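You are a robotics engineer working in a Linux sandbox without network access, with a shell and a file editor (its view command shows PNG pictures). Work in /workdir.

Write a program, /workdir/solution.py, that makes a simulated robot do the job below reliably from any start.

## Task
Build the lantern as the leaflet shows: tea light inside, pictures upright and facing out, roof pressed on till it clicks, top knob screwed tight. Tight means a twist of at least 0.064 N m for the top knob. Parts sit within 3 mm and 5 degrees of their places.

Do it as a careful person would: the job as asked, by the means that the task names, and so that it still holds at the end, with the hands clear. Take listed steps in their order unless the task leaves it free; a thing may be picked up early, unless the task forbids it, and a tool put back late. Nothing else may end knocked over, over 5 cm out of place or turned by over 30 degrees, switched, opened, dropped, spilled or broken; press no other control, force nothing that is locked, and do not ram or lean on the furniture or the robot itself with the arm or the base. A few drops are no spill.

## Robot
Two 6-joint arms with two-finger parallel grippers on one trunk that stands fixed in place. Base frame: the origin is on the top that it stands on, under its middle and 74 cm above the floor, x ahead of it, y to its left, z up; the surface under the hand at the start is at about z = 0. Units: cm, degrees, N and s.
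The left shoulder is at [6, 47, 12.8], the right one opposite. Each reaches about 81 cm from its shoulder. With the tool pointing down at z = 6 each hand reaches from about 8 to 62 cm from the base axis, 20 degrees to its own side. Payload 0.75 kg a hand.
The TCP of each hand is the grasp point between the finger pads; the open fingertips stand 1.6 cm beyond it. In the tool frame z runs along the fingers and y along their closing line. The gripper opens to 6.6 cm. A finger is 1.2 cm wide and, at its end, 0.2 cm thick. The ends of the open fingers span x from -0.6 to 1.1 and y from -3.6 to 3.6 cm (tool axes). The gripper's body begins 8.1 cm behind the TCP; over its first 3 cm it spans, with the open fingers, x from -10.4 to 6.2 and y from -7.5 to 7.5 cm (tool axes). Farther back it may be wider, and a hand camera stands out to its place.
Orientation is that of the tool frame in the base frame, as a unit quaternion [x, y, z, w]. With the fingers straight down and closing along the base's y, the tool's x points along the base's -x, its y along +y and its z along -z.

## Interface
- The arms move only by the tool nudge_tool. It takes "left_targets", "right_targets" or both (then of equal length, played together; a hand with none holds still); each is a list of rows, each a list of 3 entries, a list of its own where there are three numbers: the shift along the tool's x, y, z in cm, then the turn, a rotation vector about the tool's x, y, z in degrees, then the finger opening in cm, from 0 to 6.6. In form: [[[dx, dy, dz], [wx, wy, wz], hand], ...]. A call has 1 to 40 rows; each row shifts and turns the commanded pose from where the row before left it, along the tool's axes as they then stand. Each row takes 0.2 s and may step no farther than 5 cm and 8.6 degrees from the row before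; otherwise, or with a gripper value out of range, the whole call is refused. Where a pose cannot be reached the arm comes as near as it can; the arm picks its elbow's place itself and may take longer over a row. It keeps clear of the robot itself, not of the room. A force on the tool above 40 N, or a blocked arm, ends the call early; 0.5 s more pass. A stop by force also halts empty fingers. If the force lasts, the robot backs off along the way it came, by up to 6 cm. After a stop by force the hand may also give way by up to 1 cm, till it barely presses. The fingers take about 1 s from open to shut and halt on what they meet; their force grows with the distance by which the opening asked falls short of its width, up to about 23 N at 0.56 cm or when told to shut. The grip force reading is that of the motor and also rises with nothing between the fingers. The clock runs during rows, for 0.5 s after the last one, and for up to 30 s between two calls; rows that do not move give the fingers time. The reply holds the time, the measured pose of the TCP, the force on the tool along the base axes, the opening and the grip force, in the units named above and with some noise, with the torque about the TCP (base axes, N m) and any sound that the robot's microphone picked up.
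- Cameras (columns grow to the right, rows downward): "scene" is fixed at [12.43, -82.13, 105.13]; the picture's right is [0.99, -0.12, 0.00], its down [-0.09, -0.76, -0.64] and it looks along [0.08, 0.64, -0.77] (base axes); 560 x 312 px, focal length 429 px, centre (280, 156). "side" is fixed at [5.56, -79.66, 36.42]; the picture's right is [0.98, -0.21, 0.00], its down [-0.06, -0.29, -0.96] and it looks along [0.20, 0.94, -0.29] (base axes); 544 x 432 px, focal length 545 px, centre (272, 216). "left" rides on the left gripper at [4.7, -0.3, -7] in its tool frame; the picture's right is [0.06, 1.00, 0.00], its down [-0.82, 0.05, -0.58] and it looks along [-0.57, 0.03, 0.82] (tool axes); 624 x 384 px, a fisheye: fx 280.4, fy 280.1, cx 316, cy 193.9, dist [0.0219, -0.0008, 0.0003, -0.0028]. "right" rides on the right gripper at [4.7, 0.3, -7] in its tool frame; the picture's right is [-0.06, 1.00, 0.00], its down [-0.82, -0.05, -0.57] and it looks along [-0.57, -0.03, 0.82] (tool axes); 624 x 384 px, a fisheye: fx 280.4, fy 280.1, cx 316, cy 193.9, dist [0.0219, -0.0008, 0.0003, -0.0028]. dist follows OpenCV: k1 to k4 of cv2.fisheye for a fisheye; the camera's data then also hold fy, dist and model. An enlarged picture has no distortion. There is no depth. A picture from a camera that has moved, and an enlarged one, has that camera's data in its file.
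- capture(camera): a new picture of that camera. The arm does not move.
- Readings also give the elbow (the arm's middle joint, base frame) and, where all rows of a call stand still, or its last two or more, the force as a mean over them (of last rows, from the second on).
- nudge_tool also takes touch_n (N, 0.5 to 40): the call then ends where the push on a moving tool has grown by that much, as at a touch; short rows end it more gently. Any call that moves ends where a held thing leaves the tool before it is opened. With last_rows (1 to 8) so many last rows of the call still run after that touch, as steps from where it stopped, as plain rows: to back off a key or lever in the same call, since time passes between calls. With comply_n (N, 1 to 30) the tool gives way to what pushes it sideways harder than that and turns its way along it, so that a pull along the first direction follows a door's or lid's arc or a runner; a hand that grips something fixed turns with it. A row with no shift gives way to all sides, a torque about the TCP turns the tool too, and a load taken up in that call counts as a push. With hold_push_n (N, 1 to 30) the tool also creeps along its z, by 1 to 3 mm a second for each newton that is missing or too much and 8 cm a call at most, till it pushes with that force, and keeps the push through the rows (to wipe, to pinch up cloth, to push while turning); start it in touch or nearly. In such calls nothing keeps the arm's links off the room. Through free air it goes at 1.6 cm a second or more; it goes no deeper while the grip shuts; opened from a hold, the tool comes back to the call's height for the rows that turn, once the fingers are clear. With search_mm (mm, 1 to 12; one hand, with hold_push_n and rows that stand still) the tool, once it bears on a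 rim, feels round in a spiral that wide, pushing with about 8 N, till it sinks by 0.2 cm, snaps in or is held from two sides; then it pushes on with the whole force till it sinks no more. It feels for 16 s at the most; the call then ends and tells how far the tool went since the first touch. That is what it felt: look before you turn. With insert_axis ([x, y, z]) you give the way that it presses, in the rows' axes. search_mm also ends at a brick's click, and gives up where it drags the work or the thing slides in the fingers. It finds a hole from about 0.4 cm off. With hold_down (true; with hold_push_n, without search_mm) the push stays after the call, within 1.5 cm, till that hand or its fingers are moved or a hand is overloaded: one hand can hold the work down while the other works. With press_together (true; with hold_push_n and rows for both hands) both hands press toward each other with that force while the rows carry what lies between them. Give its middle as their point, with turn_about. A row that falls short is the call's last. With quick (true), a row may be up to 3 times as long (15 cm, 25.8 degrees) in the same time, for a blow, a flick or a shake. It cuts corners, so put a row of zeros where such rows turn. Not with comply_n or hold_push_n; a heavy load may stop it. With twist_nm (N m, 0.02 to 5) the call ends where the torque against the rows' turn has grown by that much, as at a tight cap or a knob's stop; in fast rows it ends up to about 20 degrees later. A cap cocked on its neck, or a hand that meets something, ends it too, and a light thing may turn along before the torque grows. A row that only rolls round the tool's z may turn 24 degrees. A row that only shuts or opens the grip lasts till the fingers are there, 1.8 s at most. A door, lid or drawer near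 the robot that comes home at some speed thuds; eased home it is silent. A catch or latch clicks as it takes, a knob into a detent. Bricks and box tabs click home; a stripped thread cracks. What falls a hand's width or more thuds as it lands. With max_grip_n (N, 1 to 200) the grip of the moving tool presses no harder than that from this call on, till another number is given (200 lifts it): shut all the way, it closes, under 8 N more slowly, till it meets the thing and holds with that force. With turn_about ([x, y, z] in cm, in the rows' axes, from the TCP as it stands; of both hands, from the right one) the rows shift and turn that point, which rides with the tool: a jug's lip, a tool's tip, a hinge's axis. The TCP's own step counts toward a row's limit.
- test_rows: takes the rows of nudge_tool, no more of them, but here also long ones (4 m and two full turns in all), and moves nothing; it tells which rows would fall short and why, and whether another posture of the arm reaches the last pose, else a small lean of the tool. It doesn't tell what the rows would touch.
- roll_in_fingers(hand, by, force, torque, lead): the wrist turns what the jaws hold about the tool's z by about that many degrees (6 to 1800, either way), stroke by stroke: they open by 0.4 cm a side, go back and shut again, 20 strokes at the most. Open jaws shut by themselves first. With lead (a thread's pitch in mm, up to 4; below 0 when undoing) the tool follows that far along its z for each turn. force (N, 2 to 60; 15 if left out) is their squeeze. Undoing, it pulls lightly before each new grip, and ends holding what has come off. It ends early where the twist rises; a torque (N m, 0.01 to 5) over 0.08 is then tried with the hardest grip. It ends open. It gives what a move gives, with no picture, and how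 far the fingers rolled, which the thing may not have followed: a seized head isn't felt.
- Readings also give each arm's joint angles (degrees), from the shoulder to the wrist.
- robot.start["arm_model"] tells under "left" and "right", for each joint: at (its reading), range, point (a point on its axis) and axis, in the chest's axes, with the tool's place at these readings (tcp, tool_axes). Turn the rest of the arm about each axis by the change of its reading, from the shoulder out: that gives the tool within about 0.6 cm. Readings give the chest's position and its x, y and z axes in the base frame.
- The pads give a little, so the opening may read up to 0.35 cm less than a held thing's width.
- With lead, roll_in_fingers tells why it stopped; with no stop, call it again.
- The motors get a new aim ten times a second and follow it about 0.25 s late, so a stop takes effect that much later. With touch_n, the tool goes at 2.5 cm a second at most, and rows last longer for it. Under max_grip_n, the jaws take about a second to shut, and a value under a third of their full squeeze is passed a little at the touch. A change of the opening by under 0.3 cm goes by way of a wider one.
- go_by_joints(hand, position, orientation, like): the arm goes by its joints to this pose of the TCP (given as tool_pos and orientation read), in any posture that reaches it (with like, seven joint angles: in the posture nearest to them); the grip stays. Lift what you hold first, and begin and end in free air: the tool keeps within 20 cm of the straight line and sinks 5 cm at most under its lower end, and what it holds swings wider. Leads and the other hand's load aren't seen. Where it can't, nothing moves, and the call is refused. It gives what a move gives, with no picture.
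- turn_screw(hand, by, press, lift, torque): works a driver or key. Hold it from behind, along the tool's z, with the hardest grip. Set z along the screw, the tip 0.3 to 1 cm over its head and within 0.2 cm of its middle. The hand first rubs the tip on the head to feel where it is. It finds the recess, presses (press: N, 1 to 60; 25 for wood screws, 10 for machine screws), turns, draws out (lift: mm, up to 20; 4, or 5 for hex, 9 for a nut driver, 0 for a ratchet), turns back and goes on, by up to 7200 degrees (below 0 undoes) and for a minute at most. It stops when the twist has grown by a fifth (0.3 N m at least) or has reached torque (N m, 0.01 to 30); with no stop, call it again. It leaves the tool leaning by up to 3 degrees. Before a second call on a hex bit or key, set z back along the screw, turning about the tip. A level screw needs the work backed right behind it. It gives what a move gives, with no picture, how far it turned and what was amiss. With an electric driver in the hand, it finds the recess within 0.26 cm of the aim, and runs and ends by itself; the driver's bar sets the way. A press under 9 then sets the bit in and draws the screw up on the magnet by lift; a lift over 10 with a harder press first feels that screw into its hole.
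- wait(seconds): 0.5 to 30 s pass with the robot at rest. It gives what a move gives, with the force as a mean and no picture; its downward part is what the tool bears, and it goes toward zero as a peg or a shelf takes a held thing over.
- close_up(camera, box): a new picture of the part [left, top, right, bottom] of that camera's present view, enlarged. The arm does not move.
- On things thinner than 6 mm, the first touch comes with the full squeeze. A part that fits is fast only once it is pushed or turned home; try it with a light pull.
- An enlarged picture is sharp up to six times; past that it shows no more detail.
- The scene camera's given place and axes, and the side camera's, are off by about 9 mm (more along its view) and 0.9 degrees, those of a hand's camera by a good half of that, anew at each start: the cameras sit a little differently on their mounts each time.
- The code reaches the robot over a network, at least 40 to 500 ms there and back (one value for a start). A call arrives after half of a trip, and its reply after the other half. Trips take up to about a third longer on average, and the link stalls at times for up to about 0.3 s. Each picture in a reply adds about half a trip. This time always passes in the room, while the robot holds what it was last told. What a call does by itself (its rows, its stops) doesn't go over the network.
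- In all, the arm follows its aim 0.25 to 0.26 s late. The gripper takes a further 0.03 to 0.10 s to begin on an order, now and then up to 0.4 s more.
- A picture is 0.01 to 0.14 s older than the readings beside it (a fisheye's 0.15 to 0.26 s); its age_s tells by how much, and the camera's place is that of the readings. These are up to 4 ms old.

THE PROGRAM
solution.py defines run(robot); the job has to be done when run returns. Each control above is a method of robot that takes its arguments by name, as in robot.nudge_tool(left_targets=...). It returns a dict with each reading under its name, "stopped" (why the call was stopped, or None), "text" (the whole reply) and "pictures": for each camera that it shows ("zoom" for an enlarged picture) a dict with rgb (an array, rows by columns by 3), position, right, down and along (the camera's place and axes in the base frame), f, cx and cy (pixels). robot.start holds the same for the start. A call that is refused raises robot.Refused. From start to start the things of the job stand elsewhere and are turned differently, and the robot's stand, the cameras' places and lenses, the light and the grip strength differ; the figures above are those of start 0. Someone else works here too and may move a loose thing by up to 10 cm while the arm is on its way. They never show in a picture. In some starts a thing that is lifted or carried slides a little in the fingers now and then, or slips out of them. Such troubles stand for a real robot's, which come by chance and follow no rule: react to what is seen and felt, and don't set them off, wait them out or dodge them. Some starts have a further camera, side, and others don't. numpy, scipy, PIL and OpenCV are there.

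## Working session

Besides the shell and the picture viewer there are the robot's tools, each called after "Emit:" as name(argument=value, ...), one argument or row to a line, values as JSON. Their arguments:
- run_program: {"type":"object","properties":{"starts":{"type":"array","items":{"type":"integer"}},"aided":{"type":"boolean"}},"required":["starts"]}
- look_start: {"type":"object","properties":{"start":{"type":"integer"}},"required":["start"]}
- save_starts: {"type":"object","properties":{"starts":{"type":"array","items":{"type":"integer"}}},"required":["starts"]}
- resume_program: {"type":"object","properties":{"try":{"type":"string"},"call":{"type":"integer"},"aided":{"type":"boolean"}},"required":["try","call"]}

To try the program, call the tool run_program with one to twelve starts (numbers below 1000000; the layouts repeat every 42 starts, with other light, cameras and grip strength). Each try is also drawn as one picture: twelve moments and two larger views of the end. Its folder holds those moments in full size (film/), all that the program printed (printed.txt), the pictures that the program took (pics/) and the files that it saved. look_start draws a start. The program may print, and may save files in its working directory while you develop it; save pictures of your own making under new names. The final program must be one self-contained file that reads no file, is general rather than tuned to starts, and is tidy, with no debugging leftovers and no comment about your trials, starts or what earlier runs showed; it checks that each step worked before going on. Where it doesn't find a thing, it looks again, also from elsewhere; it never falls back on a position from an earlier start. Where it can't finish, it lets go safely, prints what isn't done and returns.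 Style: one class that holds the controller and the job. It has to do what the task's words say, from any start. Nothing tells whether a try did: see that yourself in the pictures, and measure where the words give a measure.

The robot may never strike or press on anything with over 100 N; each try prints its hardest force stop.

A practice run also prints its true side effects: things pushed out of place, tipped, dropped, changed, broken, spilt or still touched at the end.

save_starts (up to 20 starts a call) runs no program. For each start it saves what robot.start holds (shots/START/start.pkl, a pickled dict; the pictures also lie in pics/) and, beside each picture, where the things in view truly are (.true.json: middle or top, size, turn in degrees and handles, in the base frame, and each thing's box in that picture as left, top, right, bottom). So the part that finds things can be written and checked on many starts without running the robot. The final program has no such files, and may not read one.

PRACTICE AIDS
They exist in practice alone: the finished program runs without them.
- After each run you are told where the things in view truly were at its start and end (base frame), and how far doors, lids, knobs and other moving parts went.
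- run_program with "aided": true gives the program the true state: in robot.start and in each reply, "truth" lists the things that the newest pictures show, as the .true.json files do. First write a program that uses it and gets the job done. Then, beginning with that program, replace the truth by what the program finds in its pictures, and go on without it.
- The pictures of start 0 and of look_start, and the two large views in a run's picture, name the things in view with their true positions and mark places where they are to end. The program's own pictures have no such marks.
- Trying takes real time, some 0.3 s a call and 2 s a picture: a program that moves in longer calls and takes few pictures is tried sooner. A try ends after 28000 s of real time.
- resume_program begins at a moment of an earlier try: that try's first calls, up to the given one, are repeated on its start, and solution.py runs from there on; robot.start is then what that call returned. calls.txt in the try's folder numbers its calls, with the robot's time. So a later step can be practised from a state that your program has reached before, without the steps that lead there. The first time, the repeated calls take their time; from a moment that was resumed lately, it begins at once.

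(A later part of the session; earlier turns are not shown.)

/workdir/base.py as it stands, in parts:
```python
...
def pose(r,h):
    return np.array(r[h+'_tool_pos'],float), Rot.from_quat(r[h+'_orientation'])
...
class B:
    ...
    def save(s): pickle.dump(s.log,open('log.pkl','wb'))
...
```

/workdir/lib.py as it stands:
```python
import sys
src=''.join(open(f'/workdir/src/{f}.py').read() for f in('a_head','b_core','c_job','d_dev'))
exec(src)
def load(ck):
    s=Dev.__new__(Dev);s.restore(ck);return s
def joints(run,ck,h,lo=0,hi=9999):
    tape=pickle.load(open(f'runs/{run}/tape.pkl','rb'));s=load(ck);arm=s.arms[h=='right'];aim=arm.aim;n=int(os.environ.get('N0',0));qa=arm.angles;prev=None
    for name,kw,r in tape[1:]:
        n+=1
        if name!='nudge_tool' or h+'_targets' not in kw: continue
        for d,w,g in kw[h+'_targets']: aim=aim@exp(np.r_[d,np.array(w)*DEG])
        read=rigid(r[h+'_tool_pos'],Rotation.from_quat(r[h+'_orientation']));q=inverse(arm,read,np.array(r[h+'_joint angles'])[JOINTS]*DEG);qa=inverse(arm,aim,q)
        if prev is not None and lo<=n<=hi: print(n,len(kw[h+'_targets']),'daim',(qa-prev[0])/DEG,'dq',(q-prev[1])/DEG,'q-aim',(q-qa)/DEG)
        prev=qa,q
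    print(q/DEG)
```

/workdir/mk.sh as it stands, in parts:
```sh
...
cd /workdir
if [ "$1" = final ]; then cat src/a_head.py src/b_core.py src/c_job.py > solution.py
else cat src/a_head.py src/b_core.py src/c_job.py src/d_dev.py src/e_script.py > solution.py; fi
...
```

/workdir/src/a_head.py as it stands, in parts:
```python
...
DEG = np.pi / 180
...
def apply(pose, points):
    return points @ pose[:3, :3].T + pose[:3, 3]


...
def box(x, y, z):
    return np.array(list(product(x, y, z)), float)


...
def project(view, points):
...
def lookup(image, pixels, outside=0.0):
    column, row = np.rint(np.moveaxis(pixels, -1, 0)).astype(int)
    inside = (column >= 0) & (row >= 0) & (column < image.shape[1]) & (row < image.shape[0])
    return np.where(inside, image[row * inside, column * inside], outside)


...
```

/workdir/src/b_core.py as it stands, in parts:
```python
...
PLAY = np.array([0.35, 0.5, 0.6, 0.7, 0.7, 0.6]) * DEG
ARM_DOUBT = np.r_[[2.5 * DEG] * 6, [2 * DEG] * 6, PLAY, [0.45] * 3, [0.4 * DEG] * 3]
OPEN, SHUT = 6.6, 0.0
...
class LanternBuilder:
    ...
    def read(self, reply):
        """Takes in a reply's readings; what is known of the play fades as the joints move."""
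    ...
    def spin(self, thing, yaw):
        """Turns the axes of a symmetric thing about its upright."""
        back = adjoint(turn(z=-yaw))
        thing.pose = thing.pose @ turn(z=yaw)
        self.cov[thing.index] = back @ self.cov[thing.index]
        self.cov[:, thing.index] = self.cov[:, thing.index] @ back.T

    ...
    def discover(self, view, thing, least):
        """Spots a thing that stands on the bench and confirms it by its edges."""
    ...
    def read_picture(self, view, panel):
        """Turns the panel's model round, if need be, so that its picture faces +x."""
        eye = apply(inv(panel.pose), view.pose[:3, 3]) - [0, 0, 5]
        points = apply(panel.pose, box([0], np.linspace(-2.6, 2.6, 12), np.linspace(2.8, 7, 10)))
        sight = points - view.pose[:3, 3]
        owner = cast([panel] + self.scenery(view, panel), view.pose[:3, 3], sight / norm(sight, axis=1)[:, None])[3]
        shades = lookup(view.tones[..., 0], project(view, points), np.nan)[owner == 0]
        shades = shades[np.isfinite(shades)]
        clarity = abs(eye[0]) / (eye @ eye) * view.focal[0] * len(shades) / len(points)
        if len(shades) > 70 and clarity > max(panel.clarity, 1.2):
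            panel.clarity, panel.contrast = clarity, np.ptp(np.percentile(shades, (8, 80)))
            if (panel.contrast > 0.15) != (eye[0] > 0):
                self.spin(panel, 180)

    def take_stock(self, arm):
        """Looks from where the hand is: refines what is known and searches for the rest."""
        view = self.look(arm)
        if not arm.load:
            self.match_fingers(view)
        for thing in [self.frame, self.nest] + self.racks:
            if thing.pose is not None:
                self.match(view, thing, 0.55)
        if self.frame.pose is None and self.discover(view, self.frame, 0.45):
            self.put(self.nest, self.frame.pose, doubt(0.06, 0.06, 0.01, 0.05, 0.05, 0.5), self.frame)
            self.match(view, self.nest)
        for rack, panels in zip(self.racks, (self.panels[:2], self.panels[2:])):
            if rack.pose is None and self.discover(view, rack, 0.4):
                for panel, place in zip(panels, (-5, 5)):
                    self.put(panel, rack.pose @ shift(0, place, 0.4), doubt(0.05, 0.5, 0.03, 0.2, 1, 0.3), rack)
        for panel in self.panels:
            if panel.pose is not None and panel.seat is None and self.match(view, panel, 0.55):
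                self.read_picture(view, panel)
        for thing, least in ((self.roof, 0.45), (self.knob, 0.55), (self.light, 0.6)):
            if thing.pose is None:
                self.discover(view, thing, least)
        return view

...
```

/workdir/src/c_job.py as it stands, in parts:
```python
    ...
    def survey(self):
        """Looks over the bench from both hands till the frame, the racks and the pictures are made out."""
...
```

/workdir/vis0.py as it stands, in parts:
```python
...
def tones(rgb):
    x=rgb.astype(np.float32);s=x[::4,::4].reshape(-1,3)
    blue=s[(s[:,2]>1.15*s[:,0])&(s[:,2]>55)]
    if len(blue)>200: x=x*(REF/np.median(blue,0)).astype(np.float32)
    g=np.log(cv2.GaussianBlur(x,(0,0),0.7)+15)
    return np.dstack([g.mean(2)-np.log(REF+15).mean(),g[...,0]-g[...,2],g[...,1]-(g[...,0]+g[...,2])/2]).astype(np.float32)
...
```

View /workdir/start0/pics/000_scene.png

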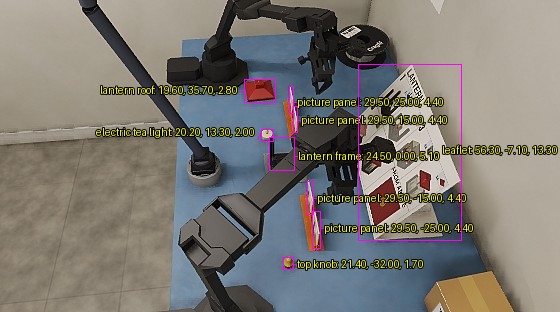

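```bash
cd /workdir && ls runs/030_start4 runs/030_start4/pics | head -60; sed -n 1,80p runs/030_start4/printed.txt | cut -c1-190; cat an11.py an12.py
```

```text
runs/030_start4:
calls.txt
ck_b50.pkl
ck_s0.pkl
film
film.png
ov
pics
printed.txt
solution.py
tape.pkl

runs/030_start4/pics:
000_left.json
000_left.png
000_right.json
000_right.png
000_scene.json
000_scene.png
000_side.json
000_side.png
002_left.json
002_left.png
005_left.json
005_left.png
008_left.json
008_left.png
011_left.json
011_left.png
013_right.json
013_right.png
017_right.json
017_right.png
020_right.json
020_right.png
023_right.json
023_right.png
026_left.json
026_left.png
029_right.json
029_right.png
033_left.json
033_left.png
037_right.json
037_right.png
040_left.json
040_left.png
043_right.json
043_right.png
046_left.json
046_left.png
049_right.json
049_right.png
051_left.json
051_left.png
054_right.json
054_right.png
056_left.json
056_left.png
059_right.json
== checkpoint s0 call 0 clock 0.0
## [0] look_out left [14. 14. 25.]
   m[2] l f280 fingers   ok sup 0.88 n 48 chi 2 [ 0.33 -0.31 -0.39  0.07 -0.22  0.07]
   m[2] l f280 rack      ok sup 0.79 n 133 chi 14 [ 4.16  0.93 -6.75  8.34  0.9   2.89]
   m[2] l f280 panel     NO sup 0.13 n 53 chi 3 [ 0.46  0.53 -0.67  1.78 -0.22  1.51]
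   m[2] l f280 panel     NO sup 0.05 n 24 chi 0 [-0.02  0.1   0.01 -0.09  0.02 -0.06]
   m[2] l f280 roof      ok sup 0.83 n 208 chi 13 [-0.88 -0.28  1.7   0.67 -0.41  3.88]
   m[2] l f280 top knob  ok sup 0.74 n 211 chi 6 [-0.4   0.48  1.34 -1.08  1.02  0.26]
## [2] look_out left [26. 16. 22.]
   m[4] l f280 fingers   ok sup 0.85 n 48 chi 0 [-0.    0.   -0.    0.11 -0.07  0.06]
   m[4] l f280 rack      NO sup 0.23 n 168 chi 6 [-1.56 -0.63  0.54 -1.16  1.61  0.19]
   m[4] l f280 rack      NO sup 0.56 n 137 chi 3 [ 0.03  0.43  0.92 -1.41 -0.57  7.08]
   m[4] l f280 panel     ok sup 0.71 n 59 chi 53 [-2.07  2.19  0.39  1.15 -6.11 -4.37]
   m[4] l f280 panel     ok sup 0.72 n 13 chi 13 [-0.26  1.19  0.25  0.63 -3.12  0.22]
## [4] look_out left [28. 26. 23.]
   m[6] l f280 fingers   ok sup 0.85 n 48 chi 0 [ 0.    0.   -0.    0.02  0.01 -0.02]
   m[6] l f280 rack      ok sup 0.55 n 55 chi 3 [ 0.    0.55 -0.36  0.73 -0.37 -1.35]
   m[6] l f280 panel     NO sup 0.14 n 10 chi 0 [ 0.04 -0.08 -0.04 -0.02  0.01 -0.02]
   m[6] l f280 panel     NO sup 0.51 n 51 chi 13 [-0.22  0.1   0.8  -0.43 -0.88  0.09]
## [6] look_out left [16. 28. 26.]
   m[8] l f280 fingers   ok sup 0.92 n 48 chi 0 [ 0.    0.    0.    0.02 -0.04 -0.02]
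   m[8] l f280 rack      ok sup 0.71 n 85 chi 5 [ 1.07  0.17  0.63 -0.88 -1.19  1.62]
   m[8] l f280 panel     NO sup 0.22 n 37 chi 5 [-0.2  -0.68  0.38 -0.35 -0.02 -0.16]
   m[8] l f280 panel     NO sup 0.43 n 78 chi 63 [-1.03  0.08  2.67 -2.03  1.31 -0.91]
## [8] look_out right [ 14. -14.  25.]
   m[10] r f280 fingers   ok sup 0.87 n 48 chi 3 [ 0.29  0.64 -0.05 -0.22 -0.07 -0.4 ]
   m[10] r f280 rack      NO sup 0.16 n 208 chi 29 [  6.08 -18.28 -15.91 -18.87   1.82 -11.84]
   m[10] r f280 rack      ok sup 0.77 n 129 chi 23 [ 4.47  2.26 -7.6  -6.66  2.16 -3.08]
   m[10] r f280 panel     NO sup 0.30 n 67 chi 11 [ 0.59 -4.96 -1.98 -2.72  0.47 -5.31]
   m[10] r f280 panel     NO sup 0.13 n 24 chi 6 [ 0.18 -0.14  0.35  0.61  1.04  0.21]
   m[10] r f280 panel     NO sup 0.18 n 63 chi 21 [-0.14 -0.97  1.24  3.36  2.03  1.78]
   m[10] r f280 tea light NO sup 0.84 n 160 chi 94 [-0.95 -0.33  4.41  3.81  0.95  0.59]
## [10] look_out right [ 26. -16.  22.]
   m[12] r f280 fingers   ok sup 0.86 n 48 chi 0 [ 0.    0.    0.   -0.11  0.07 -0.04]
   m[12] r f280 rack      NO sup 0.08 n 202 chi 8 [-0.99  3.14  4.59  4.93 -1.11  2.8 ]
   m[12] r f280 rack      NO sup 0.50 n 132 chi 19 [-1.19  2.42 -0.05  2.86 -1.47  3.57]
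   m[12] r f280 panel     NO sup 0.46 n 76 chi 1 [-2.06  0.04 -0.11 -0.2   1.48  1.83]
   m[12] r f280 panel     NO sup 0.33 n 39 chi 7 [-1.55 -2.45 -5.22 -5.32  1.6   1.04]
   m[12] r f280 panel     NO sup 0.25 n 36 chi 15 [-3.43 -0.61 -0.42 -3.9   4.97 -3.29]
   m[12] r f280 panel     NO sup 0.18 n 49 chi 3 [ 0.7  -0.34  1.27  2.11 -1.55  1.39]
   m[12] r f280 tea light NO sup 0.78 n 172 chi 74 [ 3.12 -0.9   6.56  9.   -3.85 -0.13]
## [12] look_out right [ 28. -26.  23.]
   m[14] r f280 fingers   ok sup 0.87 n 48 chi 0 [ 0.    0.    0.   -0.06  0.03 -0.02]
   m[14] r f280 rack      NO sup 0.30 n 59 chi 6 [-2.72 -2.02 -1.45 -3.19  1.71 -0.31]
   m[14] r f280 panel     NO sup 0.24 n 78 chi 27 [-4.54 -0.96  1.2  -1.15 -2.22 -0.43]
   m[14] r f280 panel     ok sup 0.65 n 11 chi 5 [-2.8  -0.71 -0.75 -1.65  2.13 -0.4 ]
   m[14] r f280 tea light ok sup 0.71 n 176 chi 60 [ 2.43 -2.66  5.16  7.34 -3.15 -0.24]
## [14] look_out right [ 16. -28.  26.]
   m[16] r f280 fingers   ok sup 0.98 n 48 chi 0 [ 0.   -0.   -0.   -0.04 -0.03 -0.05]
   m[16] r f280 rack      ok sup 0.83 n 101 chi 6 [ 0.98 -1.64  0.28 -1.07 -1.54  0.16]
   m[16] r f280 panel     ok sup 0.58 n 57 chi 1 [ 0.03 -0.03  0.03  0.12  0.63  0.23]
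   m[16] r f280 panel     NO sup 0.39 n 58 chi 19 [ 0.03  1.5   0.29 -0.21  0.65  0.11]
## [16] look_out left [20. 26. 24.]
   m[18] l f280 fingers   ok sup 0.68 n 48 chi 0 [-0.    0.01  0.    0.02 -0.02  0.01]
   m[18] l f280 rack      ok sup 0.67 n 120 chi 14 [-1.34 -2.06  1.39 -3.06  1.06 -1.41]
   m[18] l f280 rack      NO sup 0.07 n 107 chi 1 [ 1.13 -0.43  0.07 -0.08  0.08 -0.07]
   m[18] l f280 panel     ok sup 0.83 n 24 chi 21 [ 0.36  0.03  0.44 -0.23  0.52  0.31]
## [18] look_out right [ 20. -26.  24.]
   m[20] r f280 fingers   ok sup 0.83 n 48 chi 0 [ 0.   -0.    0.   -0.04 -0.01 -0.06]
   m[20] r f280 rack      ok sup 0.66 n 138 chi 3 [-1.05  0.15 -0.41 -0.03  1.08 -0.06]
   m[20] r f280 panel     NO sup 0.07 n 78 chi 3 [ 2.52  0.04 -0.02  0.04  0.08  0.32]
   m[20] r f280 panel     NO sup 0.42 n 28 chi 7 [-0.08  0.68  0.23  0.13 -1.66  0.18]
## [20] look_out left [24. 34. 24.]
   m[23] l f280 fingers   ok sup 0.88 n 48 chi 0 [-0.    0.   -0.    0.02 -0.06  0.06]
   m[23] l f280 rack      ok sup 0.81 n 98 chi 5 [ 0.69  1.39 -0.47  1.33 -0.8   0.08]
   m[23] l f280 panel     NO sup 0.15 n 30 chi 0 [ 0.   -0.01 -0.12 -0.08  0.17  0.  ]
   m[23] l f280 panel     NO sup 0.46 n 65 chi 9 [-0.08 -0.15  0.17 -1.26  1.29 -0.09]
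## [23] look_out right [ 24. -34.  24.]
   m[26] r f280 fingers   ok sup 0.93 n 48 chi 0 [-0.   -0.   -0.   -0.03 -0.01 -0.03]
   m[26] r f280 rack      ok sup 0.86 n 96 chi 3 [-0.29 -0.55  0.28 -0.45 -0.24  0.66]
   m[26] r f280 panel     ok sup 0.82 n 77 chi 29 [ 0.26 -0.06  1.08  0.65  3.05  0.49]
## [26] look_out left [16. 14. 24.]
   m[28] l f280 fingers   ok sup 0.85 n 48 chi 0 [-0.    0.   -0.    0.01  0.02  0.05]
   m[28] l f280 rack      ok sup 0.83 n 73 chi 5 [-0.49 -1.04  0.15 -1.83  0.29  0.67]
   m[28] l f280 panel     NO sup 0.03 n 58 chi 1 [-0.01 -0.02  0.12  0.07 -0.2   0.08]
## [28] look_out right [ 16. -14.  24.]
   m[30] r f280 fingers   ok sup 0.79 n 48 chi 0 [-0.01  0.    0.   -0.04  0.02 -0.06]
   m[30] r f280 rack      ok sup 0.75 n 83 chi 11 [-1.71  1.45 -0.47  1.63  1.33 -0.14]
   m[30] r f280 panel     ok sup 0.58 n 46 chi 3 [ 0.    0.52  0.09 -0.15 -0.35 -0.19]
## [30] look_out left [28. 14. 22.]
import pickle,sys
run=sys.argv[1]; lo,hi=int(sys.argv[2]),int(sys.argv[3]); names=sys.argv[4:]
tape=pickle.load(open(f'runs/{run}/tape.pkl','rb')); last=None
for n,(name,kw,r) in enumerate(tape):
    if not lo<=n<=hi: continue
    cur=[(x['name'].split()[-1],x['centre'],x['yaw'],x['tilt']) for x in r.get('truth') or [] if any(k in x['name'] for k in names)]
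    if cur and cur!=last: print(n,*cur); last=cur
import re,glob,numpy as np
for f in sorted(glob.glob('runs/03*/printed.txt')+glob.glob('runs/027*/printed.txt')):
    prev=None; free=[]; stuck=[]
    for l in open(f):
        m=re.match(r'\s+st\[(\d+)\]\s+(\S+) off \[(.*?)\] lag \[(.*?)\] F \[(.*?)\] (\S+)',l)
        if not m: continue
        n,rise=int(m[1]),float(m[2]); off=np.array(m[3].split(),float); lag=np.array(m[4].split(),float); F=np.array(m[5].split(','),float)
        if prev and prev[0]==n-1 and rise<0:
            if prev[1][2]-off[2]>0.6*-rise: free.append((F[2],lag[2]))
        prev=n,off
    if free:
        a=np.array(free); print(f[5:-12],len(a),'Fz',np.percentile(a[:,0],(0,5,50,95,99,100)).round(1),'lag',np.percentile(a[:,1],(0,5,50,95,100)).round(1))
```

```bash
cd /workdir && head -12 runs/030_start4/calls.txt | cut -c1-160; cat runs/030_start4/pics/002_left.json; echo; python3 - <<'E'
import pickle
t=pickle.load(open('runs/030_start4/tape.pkl','rb'))
for n,(name,kw,r) in enumerate(t[:5]): print(n,name,list(r.keys())[:30], list(r.get('pictures',{}).keys()))
print(t[0][2]['truth'])
E
ls shots | head -50 | tr '\n' ' '
```

```text
1 3.7 s nudge_tool
2 4.0 s capture
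3 10.6 s nudge_tool
4 10.8 s capture
5 16.0 s nudge_tool
6 16.2 s capture
7 24.6 s nudge_tool
8 24.8 s capture
9 29.4 s nudge_tool
10 29.6 s capture
11 36.2 s nudge_tool
12 36.5 s capture
{"position": [10.08, 14.75, 32.52], "right": [0.2808, 0.9597, 0.0155], "down": [0.8248, -0.2495, 0.5073], "along": [0.4907, -0.1297, -0.8617], "f": 280.4, "cx": 316.0, "cy": 193.9, "fy": 280.1, "dist": [0.0219, -0.0008, 0.0003, -0.0028], "model": "fisheye", "age_s": 0.182}
0 start ['stopped', 'text', 'clock', 'left_tool_pos', 'left_orientation', 'left_wrist_force', 'left_wrist_torque', 'left_opening', 'left_finger_force', 'left_joint angles', 'left_elbow', 'right_tool_pos', 'right_orientation', 'right_wrist_force', 'right_wrist_torque', 'right_opening', 'right_finger_force', 'right_joint angles', 'right_elbow', 'chest position', 'chest axes', 'truth', 'pictures', 'arm_model'] ['scene', 'right', 'left', 'side']
1 nudge_tool ['stopped', 'text', 'clock', 'left_tool_pos', 'left_orientation', 'left_wrist_force', 'left_mean force', 'left_wrist_torque', 'left_opening', 'left_finger_force', 'left_joint angles', 'left_elbow', 'right_tool_pos', 'right_orientation', 'right_wrist_force', 'right_mean force', 'right_wrist_torque', 'right_opening', 'right_finger_force', 'right_joint angles', 'right_elbow', "left joints allow a turn about the tool's z of", 'chest position', 'chest axes', 'truth', 'pictures'] []
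2 capture ['stopped', 'text', 'taken', 'truth', 'pictures'] ['left']
3 nudge_tool ['stopped', 'text', 'clock', 'left_tool_pos', 'left_orientation', 'left_wrist_force', 'left_mean force', 'left_wrist_torque', 'left_opening', 'left_finger_force', 'left_joint angles', 'left_elbow', 'right_tool_pos', 'right_orientation', 'right_wrist_force', 'right_mean force', 'right_wrist_torque', 'right_opening', 'right_finger_force', 'right_joint angles', 'right_elbow', "left joints allow a turn about the tool's z of", 'chest position', 'chest axes', 'truth', 'pictures'] []
4 capture ['stopped', 'text', 'taken', 'truth', 'pictures'] ['left']
[{'name': 'electric tea light', 'centre': [17.5, -18.7, 2.0], 'size': [3.7, 3.7, 4.0], 'yaw': -150.0, 'tilt': 0, 'foot_top_z': [0.0, 4.0]}, {'name': 'picture panel', 'centre': [29.5, 25.0, 4.4], 'size': [6.8, 0.3, 7.9], 'yaw': -90.0, 'tilt': 0, 'foot_top_z': [0.4, 8.3]}, {'name': 'picture panel', 'centre': [29.5, 15.0, 4.4], 'size': [6.8, 0.3, 7.9], 'yaw': -90.0, 'tilt': 0, 'foot_top_z': [0.4, 8.3]}, {'name': 'picture panel', 'centre': [29.5, -15.0, 4.4], 'size': [6.8, 0.3, 7.9], 'yaw': -90.0, 'tilt': 0, 'foot_top_z': [0.4, 8.3]}, {'name': 'picture panel', 'centre': [29.5, -25.0, 4.4], 'size': [6.8, 0.3, 7.9], 'yaw': -90.0, 'tilt': 0, 'foot_top_z': [0.4, 8.3]}, {'name': 'lantern roof', 'centre': [24.7, 36.8, 2.8], 'size': [9.8, 9.8, 5.5], 'yaw': -159.0, 'tilt': 0, 'foot_top_z': [0.0, 5.5]}, {'name': 'top knob', 'centre': [11.4, 0.8, 1.7], 'size': [2.6, 2.6, 3.4], 'yaw': 112.0, 'tilt': 0, 'foot_top_z': [0.0, 3.4]}, {'name': 'leaflet', 'centre': [42.9, -2.6, 13.3], 'size': [42.0, 19.3, 26.5], 'yaw': -90.0, 'tilt': 0, 'foot_top_z': [0.0, 26.5]}, {'name': 'lantern frame', 'centre': [24.5, 0.0, 5.1], 'size': [8.8, 8.8, 9.4], 'yaw': -90.0, 'tilt': 0, 'foot_top_z':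 [0.4, 9.8]}, {'name': 'stock carton', 'centre': [61.5, -54.0, 5.5], 'size': [19.0, 14.0, 11.0], 'yaw': -85.0, 'tilt': 0, 'foot_top_z': [0.0, 11.0]}]
0 1 10 11 12 13 14 15 16 17 18 19 2 20 21 22 23 24 25 26 27 28 29 3 30 31 32 33 34 35 36 37 38 39 4 5 6 7 8 9 
```

```bash
cd /workdir && cp -r src src_bak3 && cat > t_survey.py <<'E'
exec(open('lib.py').read())
import glob,json,sys,io,contextlib
from PIL import Image
def pic(f):
    d=json.load(open(f)); d['rgb']=np.array(Image.open(f[:-5]+'.png').convert('RGB')); return d
class Fake:
    Refused=KeyError
    def __init__(s,run):
        s.tape=pickle.load(open(f'runs/{run}/tape.pkl','rb')); s.start=dict(s.tape[0][2]); s.n=0; s.truth=s.start.get('truth')
        s.start['pictures']={c:pic(f'runs/{run}/pics/000_{c}.json') for c in ('left','right')}
        files=[f for f in sorted(glob.glob(f'runs/{run}/pics/*.json')) if 'true' not in f and '/000_' not in f]
        s.stops=[]; last=None
        for name,kw,r in s.tape[1:]:
            if name=='nudge_tool': last=r
            elif name=='capture':
                f=files.pop(0); s.stops.append((kw['camera'],last,r,f))
            else: break
        s.last=s.start
    def capture(s,camera):
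        cam,_,r,f=s.cur; assert cam==camera; r=dict(r); r['pictures']={cam:pic(f)}; s.n=int(os.path.basename(f)[:3]); return r
class Off(Dev):
    def look_out(s,arm,pose):
        if not s.robot.stops: raise RuntimeError('out of views')
        s.robot.cur=s.robot.stops.pop(0); assert s.robot.cur[0]==arm.name
        s.read(s.robot.cur[1]); return s.take_stock(arm)
def evaluate(run,verbose=False,limit=8):
    rob=Fake(run); rob.stops=rob.stops[:limit]; s=Off(rob); buf=io.StringIO(); t0=time.process_time()
    with contextlib.redirect_stdout(sys.stdout if verbose else buf):
        try: s.survey(); ok='ok'
        except RuntimeError as e: ok=str(e)
    tr={}
    for name,kw,r in rob.tape[:20]:
        for t in r.get('truth') or []: tr[(t['name'],*t['centre'])]=t
    out=[]
    for t in s.things:
        key={'frame':'frame','panel':'panel','tea light':'tea light','roof':'roof','top knob':'knob'}.get(t.name)
        if not key: continue
        if t.pose is None: out.append(f'{key[:5]} --'); continue
        c=min((np.array(x['centre'][:2])-t.pose[:2,3] for x in tr.values() if key in x['name']),key=norm)
        e=f'{key[:5]} {norm(c):.1f}'
        if key=='panel': e=f'P {norm(c):.1f}/{t.clarity:.0f}/{getattr(t,"contrast",-1):.2f}/{"+" if t.pose[0,0]>0 else "-"}'
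        out.append(e)
    print(run[4:].ljust(8),ok,'|',' '.join(out),'| NO',buf.getvalue().count(' NO '),f'{time.process_time()-t0:.0f}s'); return s
if __name__=='__main__':
    for run in sys.argv[1:]: evaluate(os.path.basename(run),os.environ.get('V'))
E
time python3 t_survey.py runs/030_* runs/027_*
```

```text
start10  out of views | frame -- P 1.1/4/0.57/- P 1.2/3/0.41/- P 0.9/4/0.46/- P 1.0/5/0.55/- tea l 1.1 roof 1.4 knob 1.1 | NO 3 7s
start11  ok | frame 0.1 P 0.2/4/0.08/- P 0.4/3/0.09/- P 2.6/3/0.55/- P 2.5/3/0.49/- tea l 0.4 roof 0.1 knob 0.4 | NO 10 7s
start12  ok | frame 0.2 P 0.1/4/0.53/- P 0.2/4/0.51/- P 0.6/4/0.72/- P 0.5/5/0.58/- tea l 0.4 roof -- knob 0.3 | NO 1 7s
start13  ok | frame 0.5 P 0.7/4/0.53/- P 0.7/3/0.35/- P 0.3/4/0.57/- P 0.4/5/0.63/- tea l 0.9 roof 0.9 knob 0.7 | NO 2 7s
start14  out of views | frame 0.4 P 0.4/4/0.50/- P 0.4/5/0.72/- P 0.6/0/-1.00/+ P 0.8/0/-1.00/+ tea l 0.8 roof 0.6 knob 0.2 | NO 3 7s
start15  ok | frame 0.5 P 0.4/4/0.45/- P 0.4/4/0.50/- P 0.7/4/0.51/- P 0.6/5/0.54/- tea l 0.6 roof 0.5 knob 0.6 | NO 2 7s
start3   ok | frame 0.9 P 1.2/4/0.75/- P 1.3/4/0.54/- P 0.6/4/0.43/- P 0.7/5/0.65/- tea l 0.7 roof 1.3 knob 1.0 | NO 1 7s
start4   out of views | frame -- P 4.3/0/-1.00/+ P 3.7/0/-1.00/+ P 0.9/4/0.59/- P 0.7/0/-1.00/+ tea l 2.9 roof 2.1 knob 6.5 | NO 23 8s
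start6   ok | frame 0.4 P 0.6/3/0.11/- P 0.7/4/0.08/- P 0.1/4/0.10/- P 0.2/3/0.13/- tea l 0.7 roof 0.8 knob 0.6 | NO 3 7s
start7   ok | frame 0.5 P 0.2/4/0.47/- P 0.3/5/0.57/- P 0.7/4/0.52/- P 0.7/5/0.59/- tea l 0.4 roof 0.6 knob 0.4 | NO 0 6s
start8   ok | frame 0.6 P 0.7/4/0.43/- P 0.7/4/0.53/- P 0.6/4/0.45/- P 0.6/5/0.52/- tea l 0.7 roof 0.7 knob 0.7 | NO 2 6s
start9   ok | frame 0.4 P 0.5/3/0.38/- P 0.5/4/0.41/- P 0.3/3/0.47/- P 0.4/4/0.58/- tea l 0.6 roof 0.4 knob 0.4 | NO 4 7s
start1   out of views | frame 0.5 P 0.9/0/-1.00/+ P 1.2/3/0.42/- P 0.8/4/0.52/- P 0.7/3/0.48/- tea l 1.7 roof 1.1 knob 1.0 | NO 5 7s
start18  ok | frame 0.4 P 0.2/4/0.52/- P 0.3/3/0.41/- P 0.9/4/0.58/- P 0.6/4/0.48/- tea l 0.1 roof 0.9 knob 1.0 | NO 3 8s
start2   ok | frame 0.6 P 0.5/4/0.56/- P 0.5/4/0.56/- P 0.7/4/0.39/- P 0.7/5/0.57/- tea l 0.5 roof 0.3 knob 0.5 | NO 1 6s
start5   ok | frame 0.8 P 0.8/4/0.61/- P 0.8/3/0.53/- P 0.7/4/0.55/- P 0.8/4/0.64/- tea l 0.8 roof 0.8 knob 0.8 | NO 0 7s
real	1m43.217s
user	1m50.605s
sys	0m1.004s
```

```bash
cd /workdir && cat > t_pic.py <<'E'
exec(open('t_survey.py').read().split("if __name__")[0])
tiles=[]
def rp(s,view,panel):
    eye = apply(inv(panel.pose), view.pose[:3, 3]) - [0, 0, 5]
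    g=box([0], np.linspace(-3.4, 3.4, 68), np.linspace(7.9, 0, 79))
    px=project(view,apply(panel.pose,g)).astype(np.float32).reshape(68,79,2).transpose(1,0,2)
    im=cv2.remap(np.clip(view.smooth,0,255).astype(np.uint8),px[...,0].copy(),px[...,1].copy(),cv2.INTER_LINEAR)
    clarity = abs(eye[0]) / (eye @ eye) * view.focal[0]
    if clarity>1.2:
        im=cv2.resize(im,None,fx=1.3,fy=1.3); cv2.putText(im,f'{clarity:.1f}',(2,98),0,0.4,(255,255,0)); tiles[-1].append(im)
    LanternBuilder.read_picture(s,view,panel)
Off.read_picture=rp
for run in sys.argv[1:]:
    tiles.append([]); evaluate(run)
w=max(map(len,tiles)); z=np.zeros_like(tiles[0][0])
Image.fromarray(np.vstack([np.hstack(r+[z]*(w-len(r))) for r in tiles])).save('tmp/pics.png')
E
python3 t_pic.py 030_start6 030_start11 030_start10 030_start13 030_start9
```

```text
start6   ok | frame 0.4 P 0.6/3/0.11/- P 0.7/4/0.08/- P 0.1/4/0.10/- P 0.2/3/0.13/- tea l 0.7 roof 0.8 knob 0.6 | NO 3 7s
start11  ok | frame 0.1 P 0.2/4/0.08/- P 0.4/3/0.09/- P 2.6/3/0.55/- P 2.5/3/0.49/- tea l 0.4 roof 0.1 knob 0.4 | NO 10 7s
start10  out of views | frame -- P 1.1/4/0.57/- P 1.2/3/0.41/- P 0.9/4/0.46/- P 1.0/5/0.55/- tea l 1.1 roof 1.4 knob 1.1 | NO 3 7s
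start13  ok | frame 0.5 P 0.7/4/0.53/- P 0.7/3/0.35/- P 0.3/4/0.57/- P 0.4/5/0.63/- tea l 0.9 roof 0.9 knob 0.7 | NO 2 6s
start9   ok | frame 0.4 P 0.5/3/0.38/- P 0.5/4/0.41/- P 0.3/3/0.47/- P 0.4/4/0.58/- tea l 0.6 roof 0.4 knob 0.4 | NO 4 6s
```

View /workdir/tmp/pics.png

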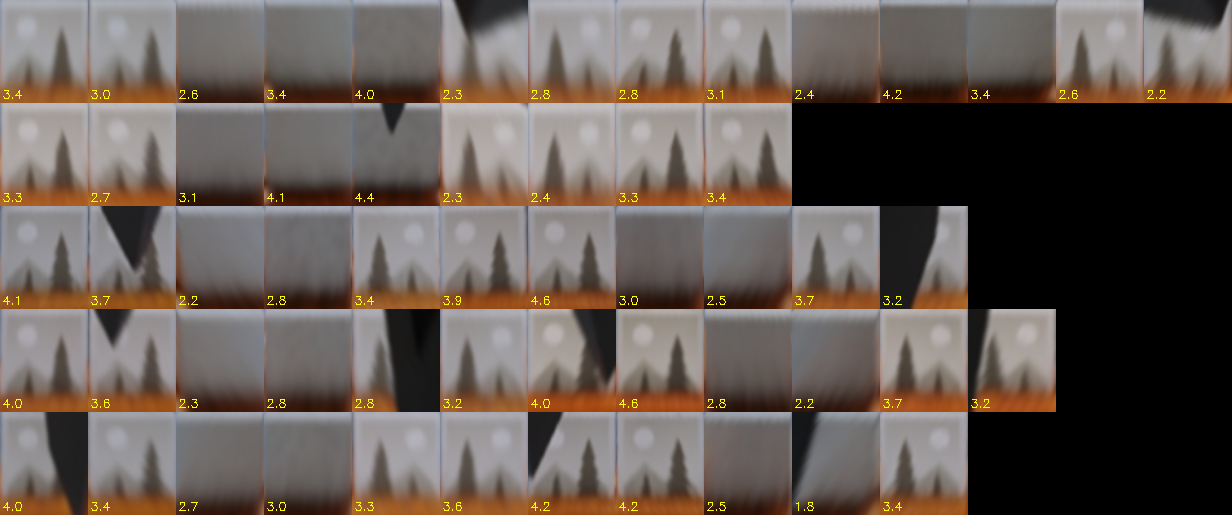

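```bash
cd /workdir && python3 - <<'E'
import re
p='src/b_core.py'; s=open(p).read()
s=s.replace("""ARM_DOUBT = np.r_[[2.5 * DEG] * 6, [2 * DEG] * 6, PLAY, [0.45] * 3, [0.4 * DEG] * 3]""",
"""ARM_DOUBT = np.r_[np.array([1.2, 1, 1, 2.5, 1.8, 2.5]) * DEG, [0.8 * DEG] * 6, PLAY, [0.45] * 3, [0.4 * DEG] * 3]""")
old=s[s.index("        shades = lookup(view.tones[..., 0]"):s.index("    def take_stock")]
new='''        shades = lookup(view.tones[..., 0], project(view, points), np.nan)
        shades = np.ma.masked_where((owner != 0) | np.isnan(shades), shades).reshape(12, 10)
        clarity = abs(eye[0]) / (eye @ eye) * view.focal[0] * shades.count() / shades.size
        if shades.count() > 90 and clarity > max(panel.clarity, 1.2):
            panel.clarity = clarity
            panel.contrast = np.percentile(abs(shades - np.ma.median(shades, 0)).compressed(), 90)
            if (panel.contrast > 0.1) != (eye[0] > 0):
                self.spin(panel, 180)

'''
s=s.replace(old,new)
s=s.replace("self.discover(view, self.frame, 0.45)","self.discover(view, self.frame, 0.3)")
open(p,'w').write(s)
E
cat >> t_survey.py <<'E'
E
python3 t_survey.py runs/030_* runs/027_*; V=1 python3 t_survey.py runs/030_start11 | grep -E " r f" | cut -c1-140
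```

```text
start10  ok | frame 0.7 P 0.7/4/0.21/- P 0.7/3/0.25/- P 0.6/4/0.26/- P 0.7/5/0.28/- tea l 0.7 roof 0.8 knob 0.8 | NO 2 7s
start11  ok | frame 0.3 P 0.3/4/0.03/- P 0.3/3/0.19/- P 0.1/4/0.04/- P 0.2/3/0.21/- tea l 0.2 roof 0.3 knob 0.2 | NO 1 6s
start12  ok | frame 0.2 P 0.5/4/0.24/- P 0.7/4/0.27/- P 0.2/4/0.39/- P 0.1/5/0.29/- tea l 0.0 roof -- knob 0.3 | NO 1 6s
start13  ok | frame 0.4 P 0.4/4/0.19/- P 0.4/3/0.23/- P 0.4/4/0.28/- P 0.4/5/0.32/- tea l 0.5 roof 0.5 knob 0.3 | NO 5 6s
start14  out of views | frame 0.1 P 0.2/4/0.24/- P 0.2/5/0.31/- P 0.1/0/-1.00/+ P 0.1/0/-1.00/+ tea l 0.2 roof 0.2 knob 0.3 | NO 5 6s
start15  ok | frame 0.4 P 0.4/4/0.24/- P 0.4/4/0.25/- P 0.4/4/0.22/- P 0.4/5/0.28/- tea l 0.5 roof 0.4 knob 0.5 | NO 2 6s
start3   ok | frame 0.7 P 1.0/4/0.51/- P 1.1/4/0.29/- P 0.5/4/0.24/- P 0.6/5/0.40/- tea l 0.5 roof 1.0 knob 0.8 | NO 1 6s
start4   ok | frame 0.8 P 0.7/5/0.33/- P 0.7/5/0.34/- P 1.0/4/0.03/- P 0.9/5/0.31/- tea l 1.0 roof 0.6 knob 0.8 | NO 2 6s
start6   ok | frame 0.1 P 0.2/3/0.04/- P 0.4/4/0.02/- P 0.5/4/0.02/- P 0.4/3/0.06/- tea l 0.3 roof 0.7 knob 0.5 | NO 3 7s
start7   ok | frame 0.2 P 0.5/4/0.24/- P 0.4/5/0.39/- P 0.6/4/0.29/- P 0.5/5/0.29/- tea l 0.2 roof 0.6 knob 0.1 | NO 0 6s
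start8   ok | frame 0.4 P 0.4/4/0.37/- P 0.3/4/0.25/- P 0.4/4/0.25/- P 0.4/5/0.27/- tea l 0.5 roof 0.3 knob 0.5 | NO 3 6s
start9   ok | frame 0.6 P 0.6/3/0.22/- P 0.7/4/0.22/- P 0.4/3/0.22/- P 0.5/4/0.33/- tea l 0.7 roof 0.5 knob 0.5 | NO 5 6s
start1   out of views | frame 0.7 P 0.5/0/-1.00/+ P 0.5/3/0.28/- P 1.4/4/0.21/- P 1.2/3/0.18/- tea l 1.9 roof 0.4 knob 1.5 | NO 4 6s
start18  ok | frame 0.5 P 0.5/4/0.28/- P 0.6/3/0.21/- P 0.5/5/0.27/- P 0.4/4/0.28/- tea l 16.3 roof 1.0 knob 0.7 | NO 2 7s
start2   ok | frame 0.3 P 0.4/4/0.31/- P 0.4/4/0.34/- P 0.2/4/0.18/- P 0.3/5/0.29/- tea l 0.3 roof 0.3 knob 0.3 | NO 1 6s
start5   ok | frame 0.4 P 0.3/4/0.25/- P 0.3/3/0.31/- P 0.3/4/0.19/- P 0.4/4/0.26/- tea l 0.4 roof 0.3 knob 0.3 | NO 1 7s
   m[13] r f280 fingers   ok sup 0.84 n 48 chi 3 [ 0.14 -0.36 -0.46 -0.2   0.11  0.44]
   m[13] r f280 frame     ok sup 0.84 n 211 chi 4 [-0.05 -0.6   0.09 -1.23 -1.84  3.11]
   m[13] r f280 nest      ok sup 0.96 n 79 chi 11 [ 0.06  0.26 -0.23 -0.08  0.03  0.98]
   m[13] r f280 rack      ok sup 0.68 n 167 chi 1 [ 0.9  -0.17 -0.01  0.03 -0.2   1.28]
   m[13] r f280 panel     ok sup 0.92 n 49 chi 0 [ 0.02 -0.01 -0.02 -0.15  0.18  0.1 ]
   m[13] r f280 panel     ok sup 0.95 n 59 chi 0 [ 0.02 -0.04 -0.01  0.06  0.13 -0.09]
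   m[16] r f280 fingers   ok sup 0.89 n 48 chi 0 [ 0.01 -0.   -0.   -0.06  0.12 -0.04]
   m[16] r f280 frame     ok sup 0.84 n 445 chi 1 [-0.13  0.   -0.21  0.06 -0.04  0.69]
   m[16] r f280 nest      ok sup 0.92 n 116 chi 2 [-0.03  0.08 -0.14  0.05 -0.02  0.29]
   m[16] r f280 rack      ok sup 0.72 n 151 chi 1 [-0.07 -0.02  0.01  0.1  -0.03  0.14]
   m[16] r f280 rack      ok sup 0.72 n 121 chi 13 [-0.13 -0.39  0.29 -0.28 -0.14 -0.68]
   m[16] r f280 panel     ok sup 0.74 n 64 chi 2 [ 0.08  0.01  0.02 -0.12  0.42 -0.02]
   m[16] r f280 panel     ok sup 0.75 n 33 chi 3 [ 0.11 -0.   -0.01 -0.01  0.43  0.22]
   m[16] r f280 panel     ok sup 0.73 n 48 chi 1 [ 0.03  0.07 -0.   -0.12  0.07 -0.04]
   m[16] r f280 panel     ok sup 0.76 n 59 chi 0 [ 0.01  0.01  0.01 -0.05 -0.13 -0.05]
   m[19] r f280 fingers   ok sup 0.95 n 48 chi 0 [ 0.    0.    0.   -0.03  0.05 -0.01]
   m[19] r f280 frame     ok sup 0.91 n 343 chi 1 [-0.22  0.22 -0.07  0.2   0.22  0.05]
   m[19] r f280 nest      ok sup 0.88 n 127 chi 2 [ 0.08 -0.12  0.05  0.11 -0.2   0.42]
   m[19] r f280 rack      ok sup 0.72 n 159 chi 1 [-0.06 -0.08  0.05 -0.05  0.01 -0.15]
   m[19] r f280 panel     ok sup 0.70 n 57 chi 0 [ 0.01 -0.02 -0.05 -0.13  0.09  0.13]
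   m[19] r f280 panel     ok sup 0.87 n 58 chi 0 [0.01 0.   0.   0.02 0.11 0.08]
   m[22] r f280 fingers   ok sup 0.95 n 48 chi 0 [ 0.    0.    0.   -0.01  0.    0.02]
   m[22] r f280 frame     ok sup 0.88 n 205 chi 1 [-0.01  0.05 -0.3  -0.    0.2   0.12]
   m[22] r f280 nest      ok sup 0.96 n 96 chi 1 [ 0.   -0.12  0.06  0.08 -0.07  0.06]
   m[22] r f280 rack      ok sup 0.88 n 104 chi 0 [-0.02 -0.04  0.    0.02 -0.03 -0.08]
   m[22] r f280 panel     ok sup 0.93 n 37 chi 0 [-0.   -0.01  0.    0.04  0.    0.01]
```

```bash
cd /workdir && V=1 python3 t_survey.py runs/027_start18 | grep -E "tea|start" | cut -c1-160; V=1 python3 t_survey.py runs/030_start14 | grep -E " r f" | cut -c1-140;  V=1 python3 t_survey.py runs/027_start1 | cut -c1-140; python3 an11.py 027_start18 0 20 light
```

```text
   m[2] l f280 tea light ok sup 0.68 n 18 chi 1 [-0.56 -1.5  -0.01  0.02  0.03  0.05]
start18  ok | frame 0.5 P 0.5/4/0.28/- P 0.6/3/0.21/- P 0.5/5/0.27/- P 0.4/4/0.28/- tea l 16.3 roof 1.0 knob 0.7 | NO 0 7s
   m[13] r f280 fingers   ok sup 0.85 n 48 chi 5 [ 0.44  0.23 -0.65  0.09  0.01 -0.57]
   m[13] r f280 frame     ok sup 0.91 n 250 chi 6 [-0.23 -0.76 -0.39  0.8   1.92 -5.83]
   m[13] r f280 nest      ok sup 0.93 n 122 chi 1 [-0.07 -0.07  0.02 -0.08  0.22 -0.42]
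   m[13] r f280 rack      ok sup 0.64 n 134 chi 1 [ 0.99 -0.56  0.02 -0.05 -0.06 -0.28]
   m[13] r f280 panel     ok sup 0.96 n 31 chi 0 [ 0.01 -0.07  0.01  0.06  0.35 -0.01]
   m[13] r f280 panel     ok sup 0.96 n 58 chi 1 [-0.04 -0.09  0.09  0.02  0.18  0.05]
   m[16] r f280 fingers   ok sup 0.95 n 48 chi 0 [ 0.   -0.   -0.   -0.07 -0.   -0.11]
   m[16] r f280 frame     ok sup 0.93 n 540 chi 1 [ 0.03  0.41  0.13  0.56  0.38 -0.63]
   m[16] r f280 nest      ok sup 0.91 n 127 chi 2 [-0.   -0.13  0.1  -0.07  0.03 -0.16]
   m[16] r f280 rack      ok sup 0.82 n 125 chi 3 [ 0.06 -0.07  0.18 -0.19 -0.11  0.15]
   m[16] r f280 rack      ok sup 0.66 n 151 chi 3 [ 0.22 -0.05  0.11  0.28 -0.21 -9.9 ]
   m[16] r f280 panel     ok sup 0.77 n 30 chi 0 [ 0.02  0.04 -0.02  0.05  0.06  0.12]
   m[16] r f280 panel     ok sup 0.72 n 61 chi 0 [ 0.03 -0.01 -0.   -0.06 -0.18 -0.1 ]
   m[16] r f280 panel     ok sup 0.77 n 49 chi 1 [ 0.07 -0.04  0.02  0.08 -0.04 -0.35]
   m[16] r f280 panel     ok sup 0.90 n 39 chi 0 [ 0.02  0.03  0.01 -0.02 -0.14  0.02]
   m[19] r f280 fingers   ok sup 0.85 n 48 chi 0 [-0.    0.   -0.   -0.    0.   -0.05]
   m[19] r f280 nest      ok sup 0.99 n 10 chi 1 [-0.03  0.49  0.58  0.72 -0.13  0.16]
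   m[19] r f280 rack      ok sup 0.83 n 60 chi 3 [-0.12 -0.43  0.22 -0.1   0.17 -0.65]
   m[19] r f280 panel     ok sup 0.83 n 41 chi 2 [-0.07 -0.03  0.   -0.02 -0.04  0.34]
   m[22] r f280 fingers   ok sup 0.95 n 48 chi 0 [ 0.   -0.   -0.   -0.04 -0.01 -0.04]
   m[22] r f280 rack      ok sup 0.88 n 120 chi 0 [-0.01 -0.08 -0.02 -0.11  0.04  0.13]
   m[22] r f280 panel     ok sup 0.97 n 58 chi 0 [ 0.01  0.01  0.   -0.01  0.13 -0.02]
   m[22] r f280 panel     ok sup 0.91 n 28 chi 0 [ 0.03 -0.02  0.02 -0.1  -0.02 -0.03]
   m[2] l f280 fingers   ok sup 0.86 n 48 chi 8 [-0.24 -0.23  1.08  0.42  0.08 -0.4 ]
   m[2] l f280 rack      NO sup 0.58 n 179 chi 8 [ 1.47 -0.75 -2.62  2.75  0.24 -4.3 ]
   m[2] l f280 rack      NO sup 0.58 n 179 chi 8 [ 1.47 -0.75 -2.62  2.75  0.24 -4.3 ]
   m[2] l f280 roof      ok sup 0.96 n 155 chi 4 [-0.27  0.26 -0.7  -1.13 -2.51 -4.61]
   m[2] l f280 tea light ok sup 0.81 n 40 chi 0 [-0.58  0.13 -0.03 -0.11  0.19 -0.2 ]
   m[5] l f280 fingers   ok sup 0.99 n 48 chi 0 [ 0.   -0.    0.    0.13  0.06  0.01]
   m[5] l f280 frame     ok sup 0.75 n 554 chi 1 [ 0.4  -0.13 -0.11 -0.25  0.59 -5.2 ]
   m[5] l f280 nest      ok sup 0.92 n 132 chi 1 [-0.02  0.04  0.1   0.23 -0.04 -0.16]
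   m[5] l f280 rack      ok sup 0.68 n 56 chi 1 [-0.04  0.08  0.14  0.21 -0.05  4.91]
   m[5] l f280 panel     ok sup 0.76 n 78 chi 1 [-0.03  0.05  0.01 -0.14  0.6  -0.12]
   m[5] l f280 panel     ok sup 0.78 n 33 chi 1 [-0.04  0.06 -0.05 -0.08  0.7   0.09]
   m[8] l f280 fingers   ok sup 0.95 n 48 chi 0 [ 0.    0.   -0.    0.05  0.02  0.02]
   m[8] l f280 frame     ok sup 0.77 n 97 chi 4 [-1.19  0.19 -0.76  0.33  0.38 -1.  ]
   m[8] l f280 nest      ok sup 0.77 n 56 chi 9 [-0.19 -0.27  0.08 -0.07  0.67  0.23]
   m[8] l f280 rack      NO sup 0.40 n 112 chi 2 [-0.21 -0.1  -0.08  0.12  0.19  0.34]
   m[8] l f280 panel     NO sup 0.50 n 26 chi 8 [-0.38 -0.06 -0.1   0.16 -0.    0.87]
   m[8] l f280 panel     ok sup 0.61 n 64 chi 12 [-0.38  0.26  0.29 -0.01 -0.79  1.26]
   m[11] l f280 fingers   ok sup 0.95 n 48 chi 0 [ 0.    0.    0.    0.05 -0.02  0.  ]
   m[11] l f280 frame     ok sup 0.93 n 126 chi 2 [-0.42 -0.06 -0.14 -0.1   1.16  0.14]
   m[11] l f280 nest      ok sup 0.86 n 107 chi 24 [ 0.13 -0.41  0.38 -0.77  0.54  0.38]
   m[11] l f280 rack      ok sup 0.70 n 62 chi 12 [ 0.39 -0.56 -0.24  0.12 -0.46 -0.81]
   m[11] l f280 panel     ok sup 0.92 n 41 chi 3 [-0.02  0.15  0.01 -0.26 -0.03  0.04]
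   m[13] r f280 fingers   ok sup 0.77 n 48 chi 2 [-0.    0.58 -0.31 -0.07 -0.17  0.07]
   m[13] r f280 frame     ok sup 0.85 n 466 chi 14 [ 1.74  1.38  0.05  1.01 -0.67  7.54]
   m[13] r f280 nest      ok sup 0.93 n 101 chi 6 [ 0.11  0.14 -0.17  0.15  0.21  0.43]
   m[13] r f280 rack      ok sup 0.75 n 165 chi 1 [ 0.74  0.22  0.09 -0.18 -0.15 -2.46]
   m[13] r f280 panel     ok sup 0.96 n 24 chi 0 [ 0.01 -0.01  0.01 -0.05  0.44  0.05]
   m[13] r f280 panel     ok sup 0.90 n 35 chi 0 [ 0.02 -0.03  0.01 -0.04  0.47 -0.11]
   m[16] r f280 fingers   ok sup 0.92 n 48 chi 0 [ 0.01 -0.    0.   -0.05  0.11  0.05]
   m[16] r f280 frame     ok sup 0.77 n 532 chi 5 [ 0.23  1.42  0.26  1.55 -0.08  0.77]
   m[16] r f280 nest      ok sup 0.94 n 145 chi 7 [-0.16 -0.01 -0.1  -0.24  0.37 -0.06]
   m[16] r f280 rack      ok sup 0.80 n 162 chi 4 [ 0.1  -0.16 -0.11 -0.1  -0.08 -0.21]
   m[16] r f280 rack      ok sup 0.76 n 31 chi 2 [-0.13 -0.05  0.06 -0.07  0.02 -0.34]
   m[16] r f280 panel     ok sup 0.83 n 67 chi 0 [-0.02 -0.04 -0.01  0.06 -0.13  0.04]
   m[16] r f280 panel     ok sup 0.83 n 50 chi 1 [ 0.03  0.01 -0.05 -0.   -0.18  0.09]
   m[16] r f280 panel     ok sup 0.67 n 30 chi 0 [ 0.01 -0.02  0.02 -0.03 -0.32 -0.1 ]
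   m[19] r f280 fingers   ok sup 0.86 n 48 chi 0 [ 0.    0.   -0.    0.   -0.03 -0.  ]
   m[19] r f280 frame     ok sup 0.84 n 322 chi 5 [ 0.27  1.09  0.14  1.03  0.57 -0.43]
   m[19] r f280 nest      ok sup 0.93 n 96 chi 1 [ 0.04 -0.05  0.05 -0.19 -0.12  0.21]
   m[19] r f280 rack      ok sup 0.68 n 125 chi 3 [ 0.16 -0.07  0.24 -0.12 -0.39  0.29]
   m[19] r f280 panel     ok sup 0.83 n 48 chi 1 [-0.02  0.   -0.05 -0.09 -0.59 -0.04]
   m[19] r f280 panel     ok sup 0.70 n 58 chi 3 [ 0.01 -0.05 -0.05  0.2  -0.45  0.37]
   m[19] r f280 top knob  ok sup 0.99 n 185 chi 0 [ 0.31  0.07  0.03 -0.1   0.01  0.03]
   m[22] r f280 fingers   ok sup 0.90 n 48 chi 0 [-0.   -0.    0.    0.   -0.03  0.  ]
   m[22] r f280 frame     ok sup 0.92 n 166 chi 8 [ 0.27 -1.   -0.34 -1.46  0.88 -0.57]
   m[22] r f280 nest      ok sup 0.91 n 86 chi 21 [ 0.2   0.48 -0.22  0.15 -0.05  0.43]
   m[22] r f280 rack      ok sup 0.94 n 107 chi 11 [ 0.28  0.21  0.    0.04 -0.37  0.52]
   m[22] r f280 panel     ok sup 0.92 n 46 chi 0 [-0.03 -0.02 -0.02 -0.14 -0.06  0.06]
   m[22] r f280 panel     ok sup 0.94 n 58 chi 2 [-0.01 -0.02  0.05 -0.24 -0.29 -0.01]
start1   out of views | frame 0.7 P 0.5/0/-1.00/+ P 0.5/3/0.28/- P 1.4/4/0.21/- P 1.2/3/0.18/- tea l 1.9 roof 0.4 knob 1.5 | NO 0 7s
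0 ('light', [33.6, 29.9, 2.0], 67.0, 0)
```

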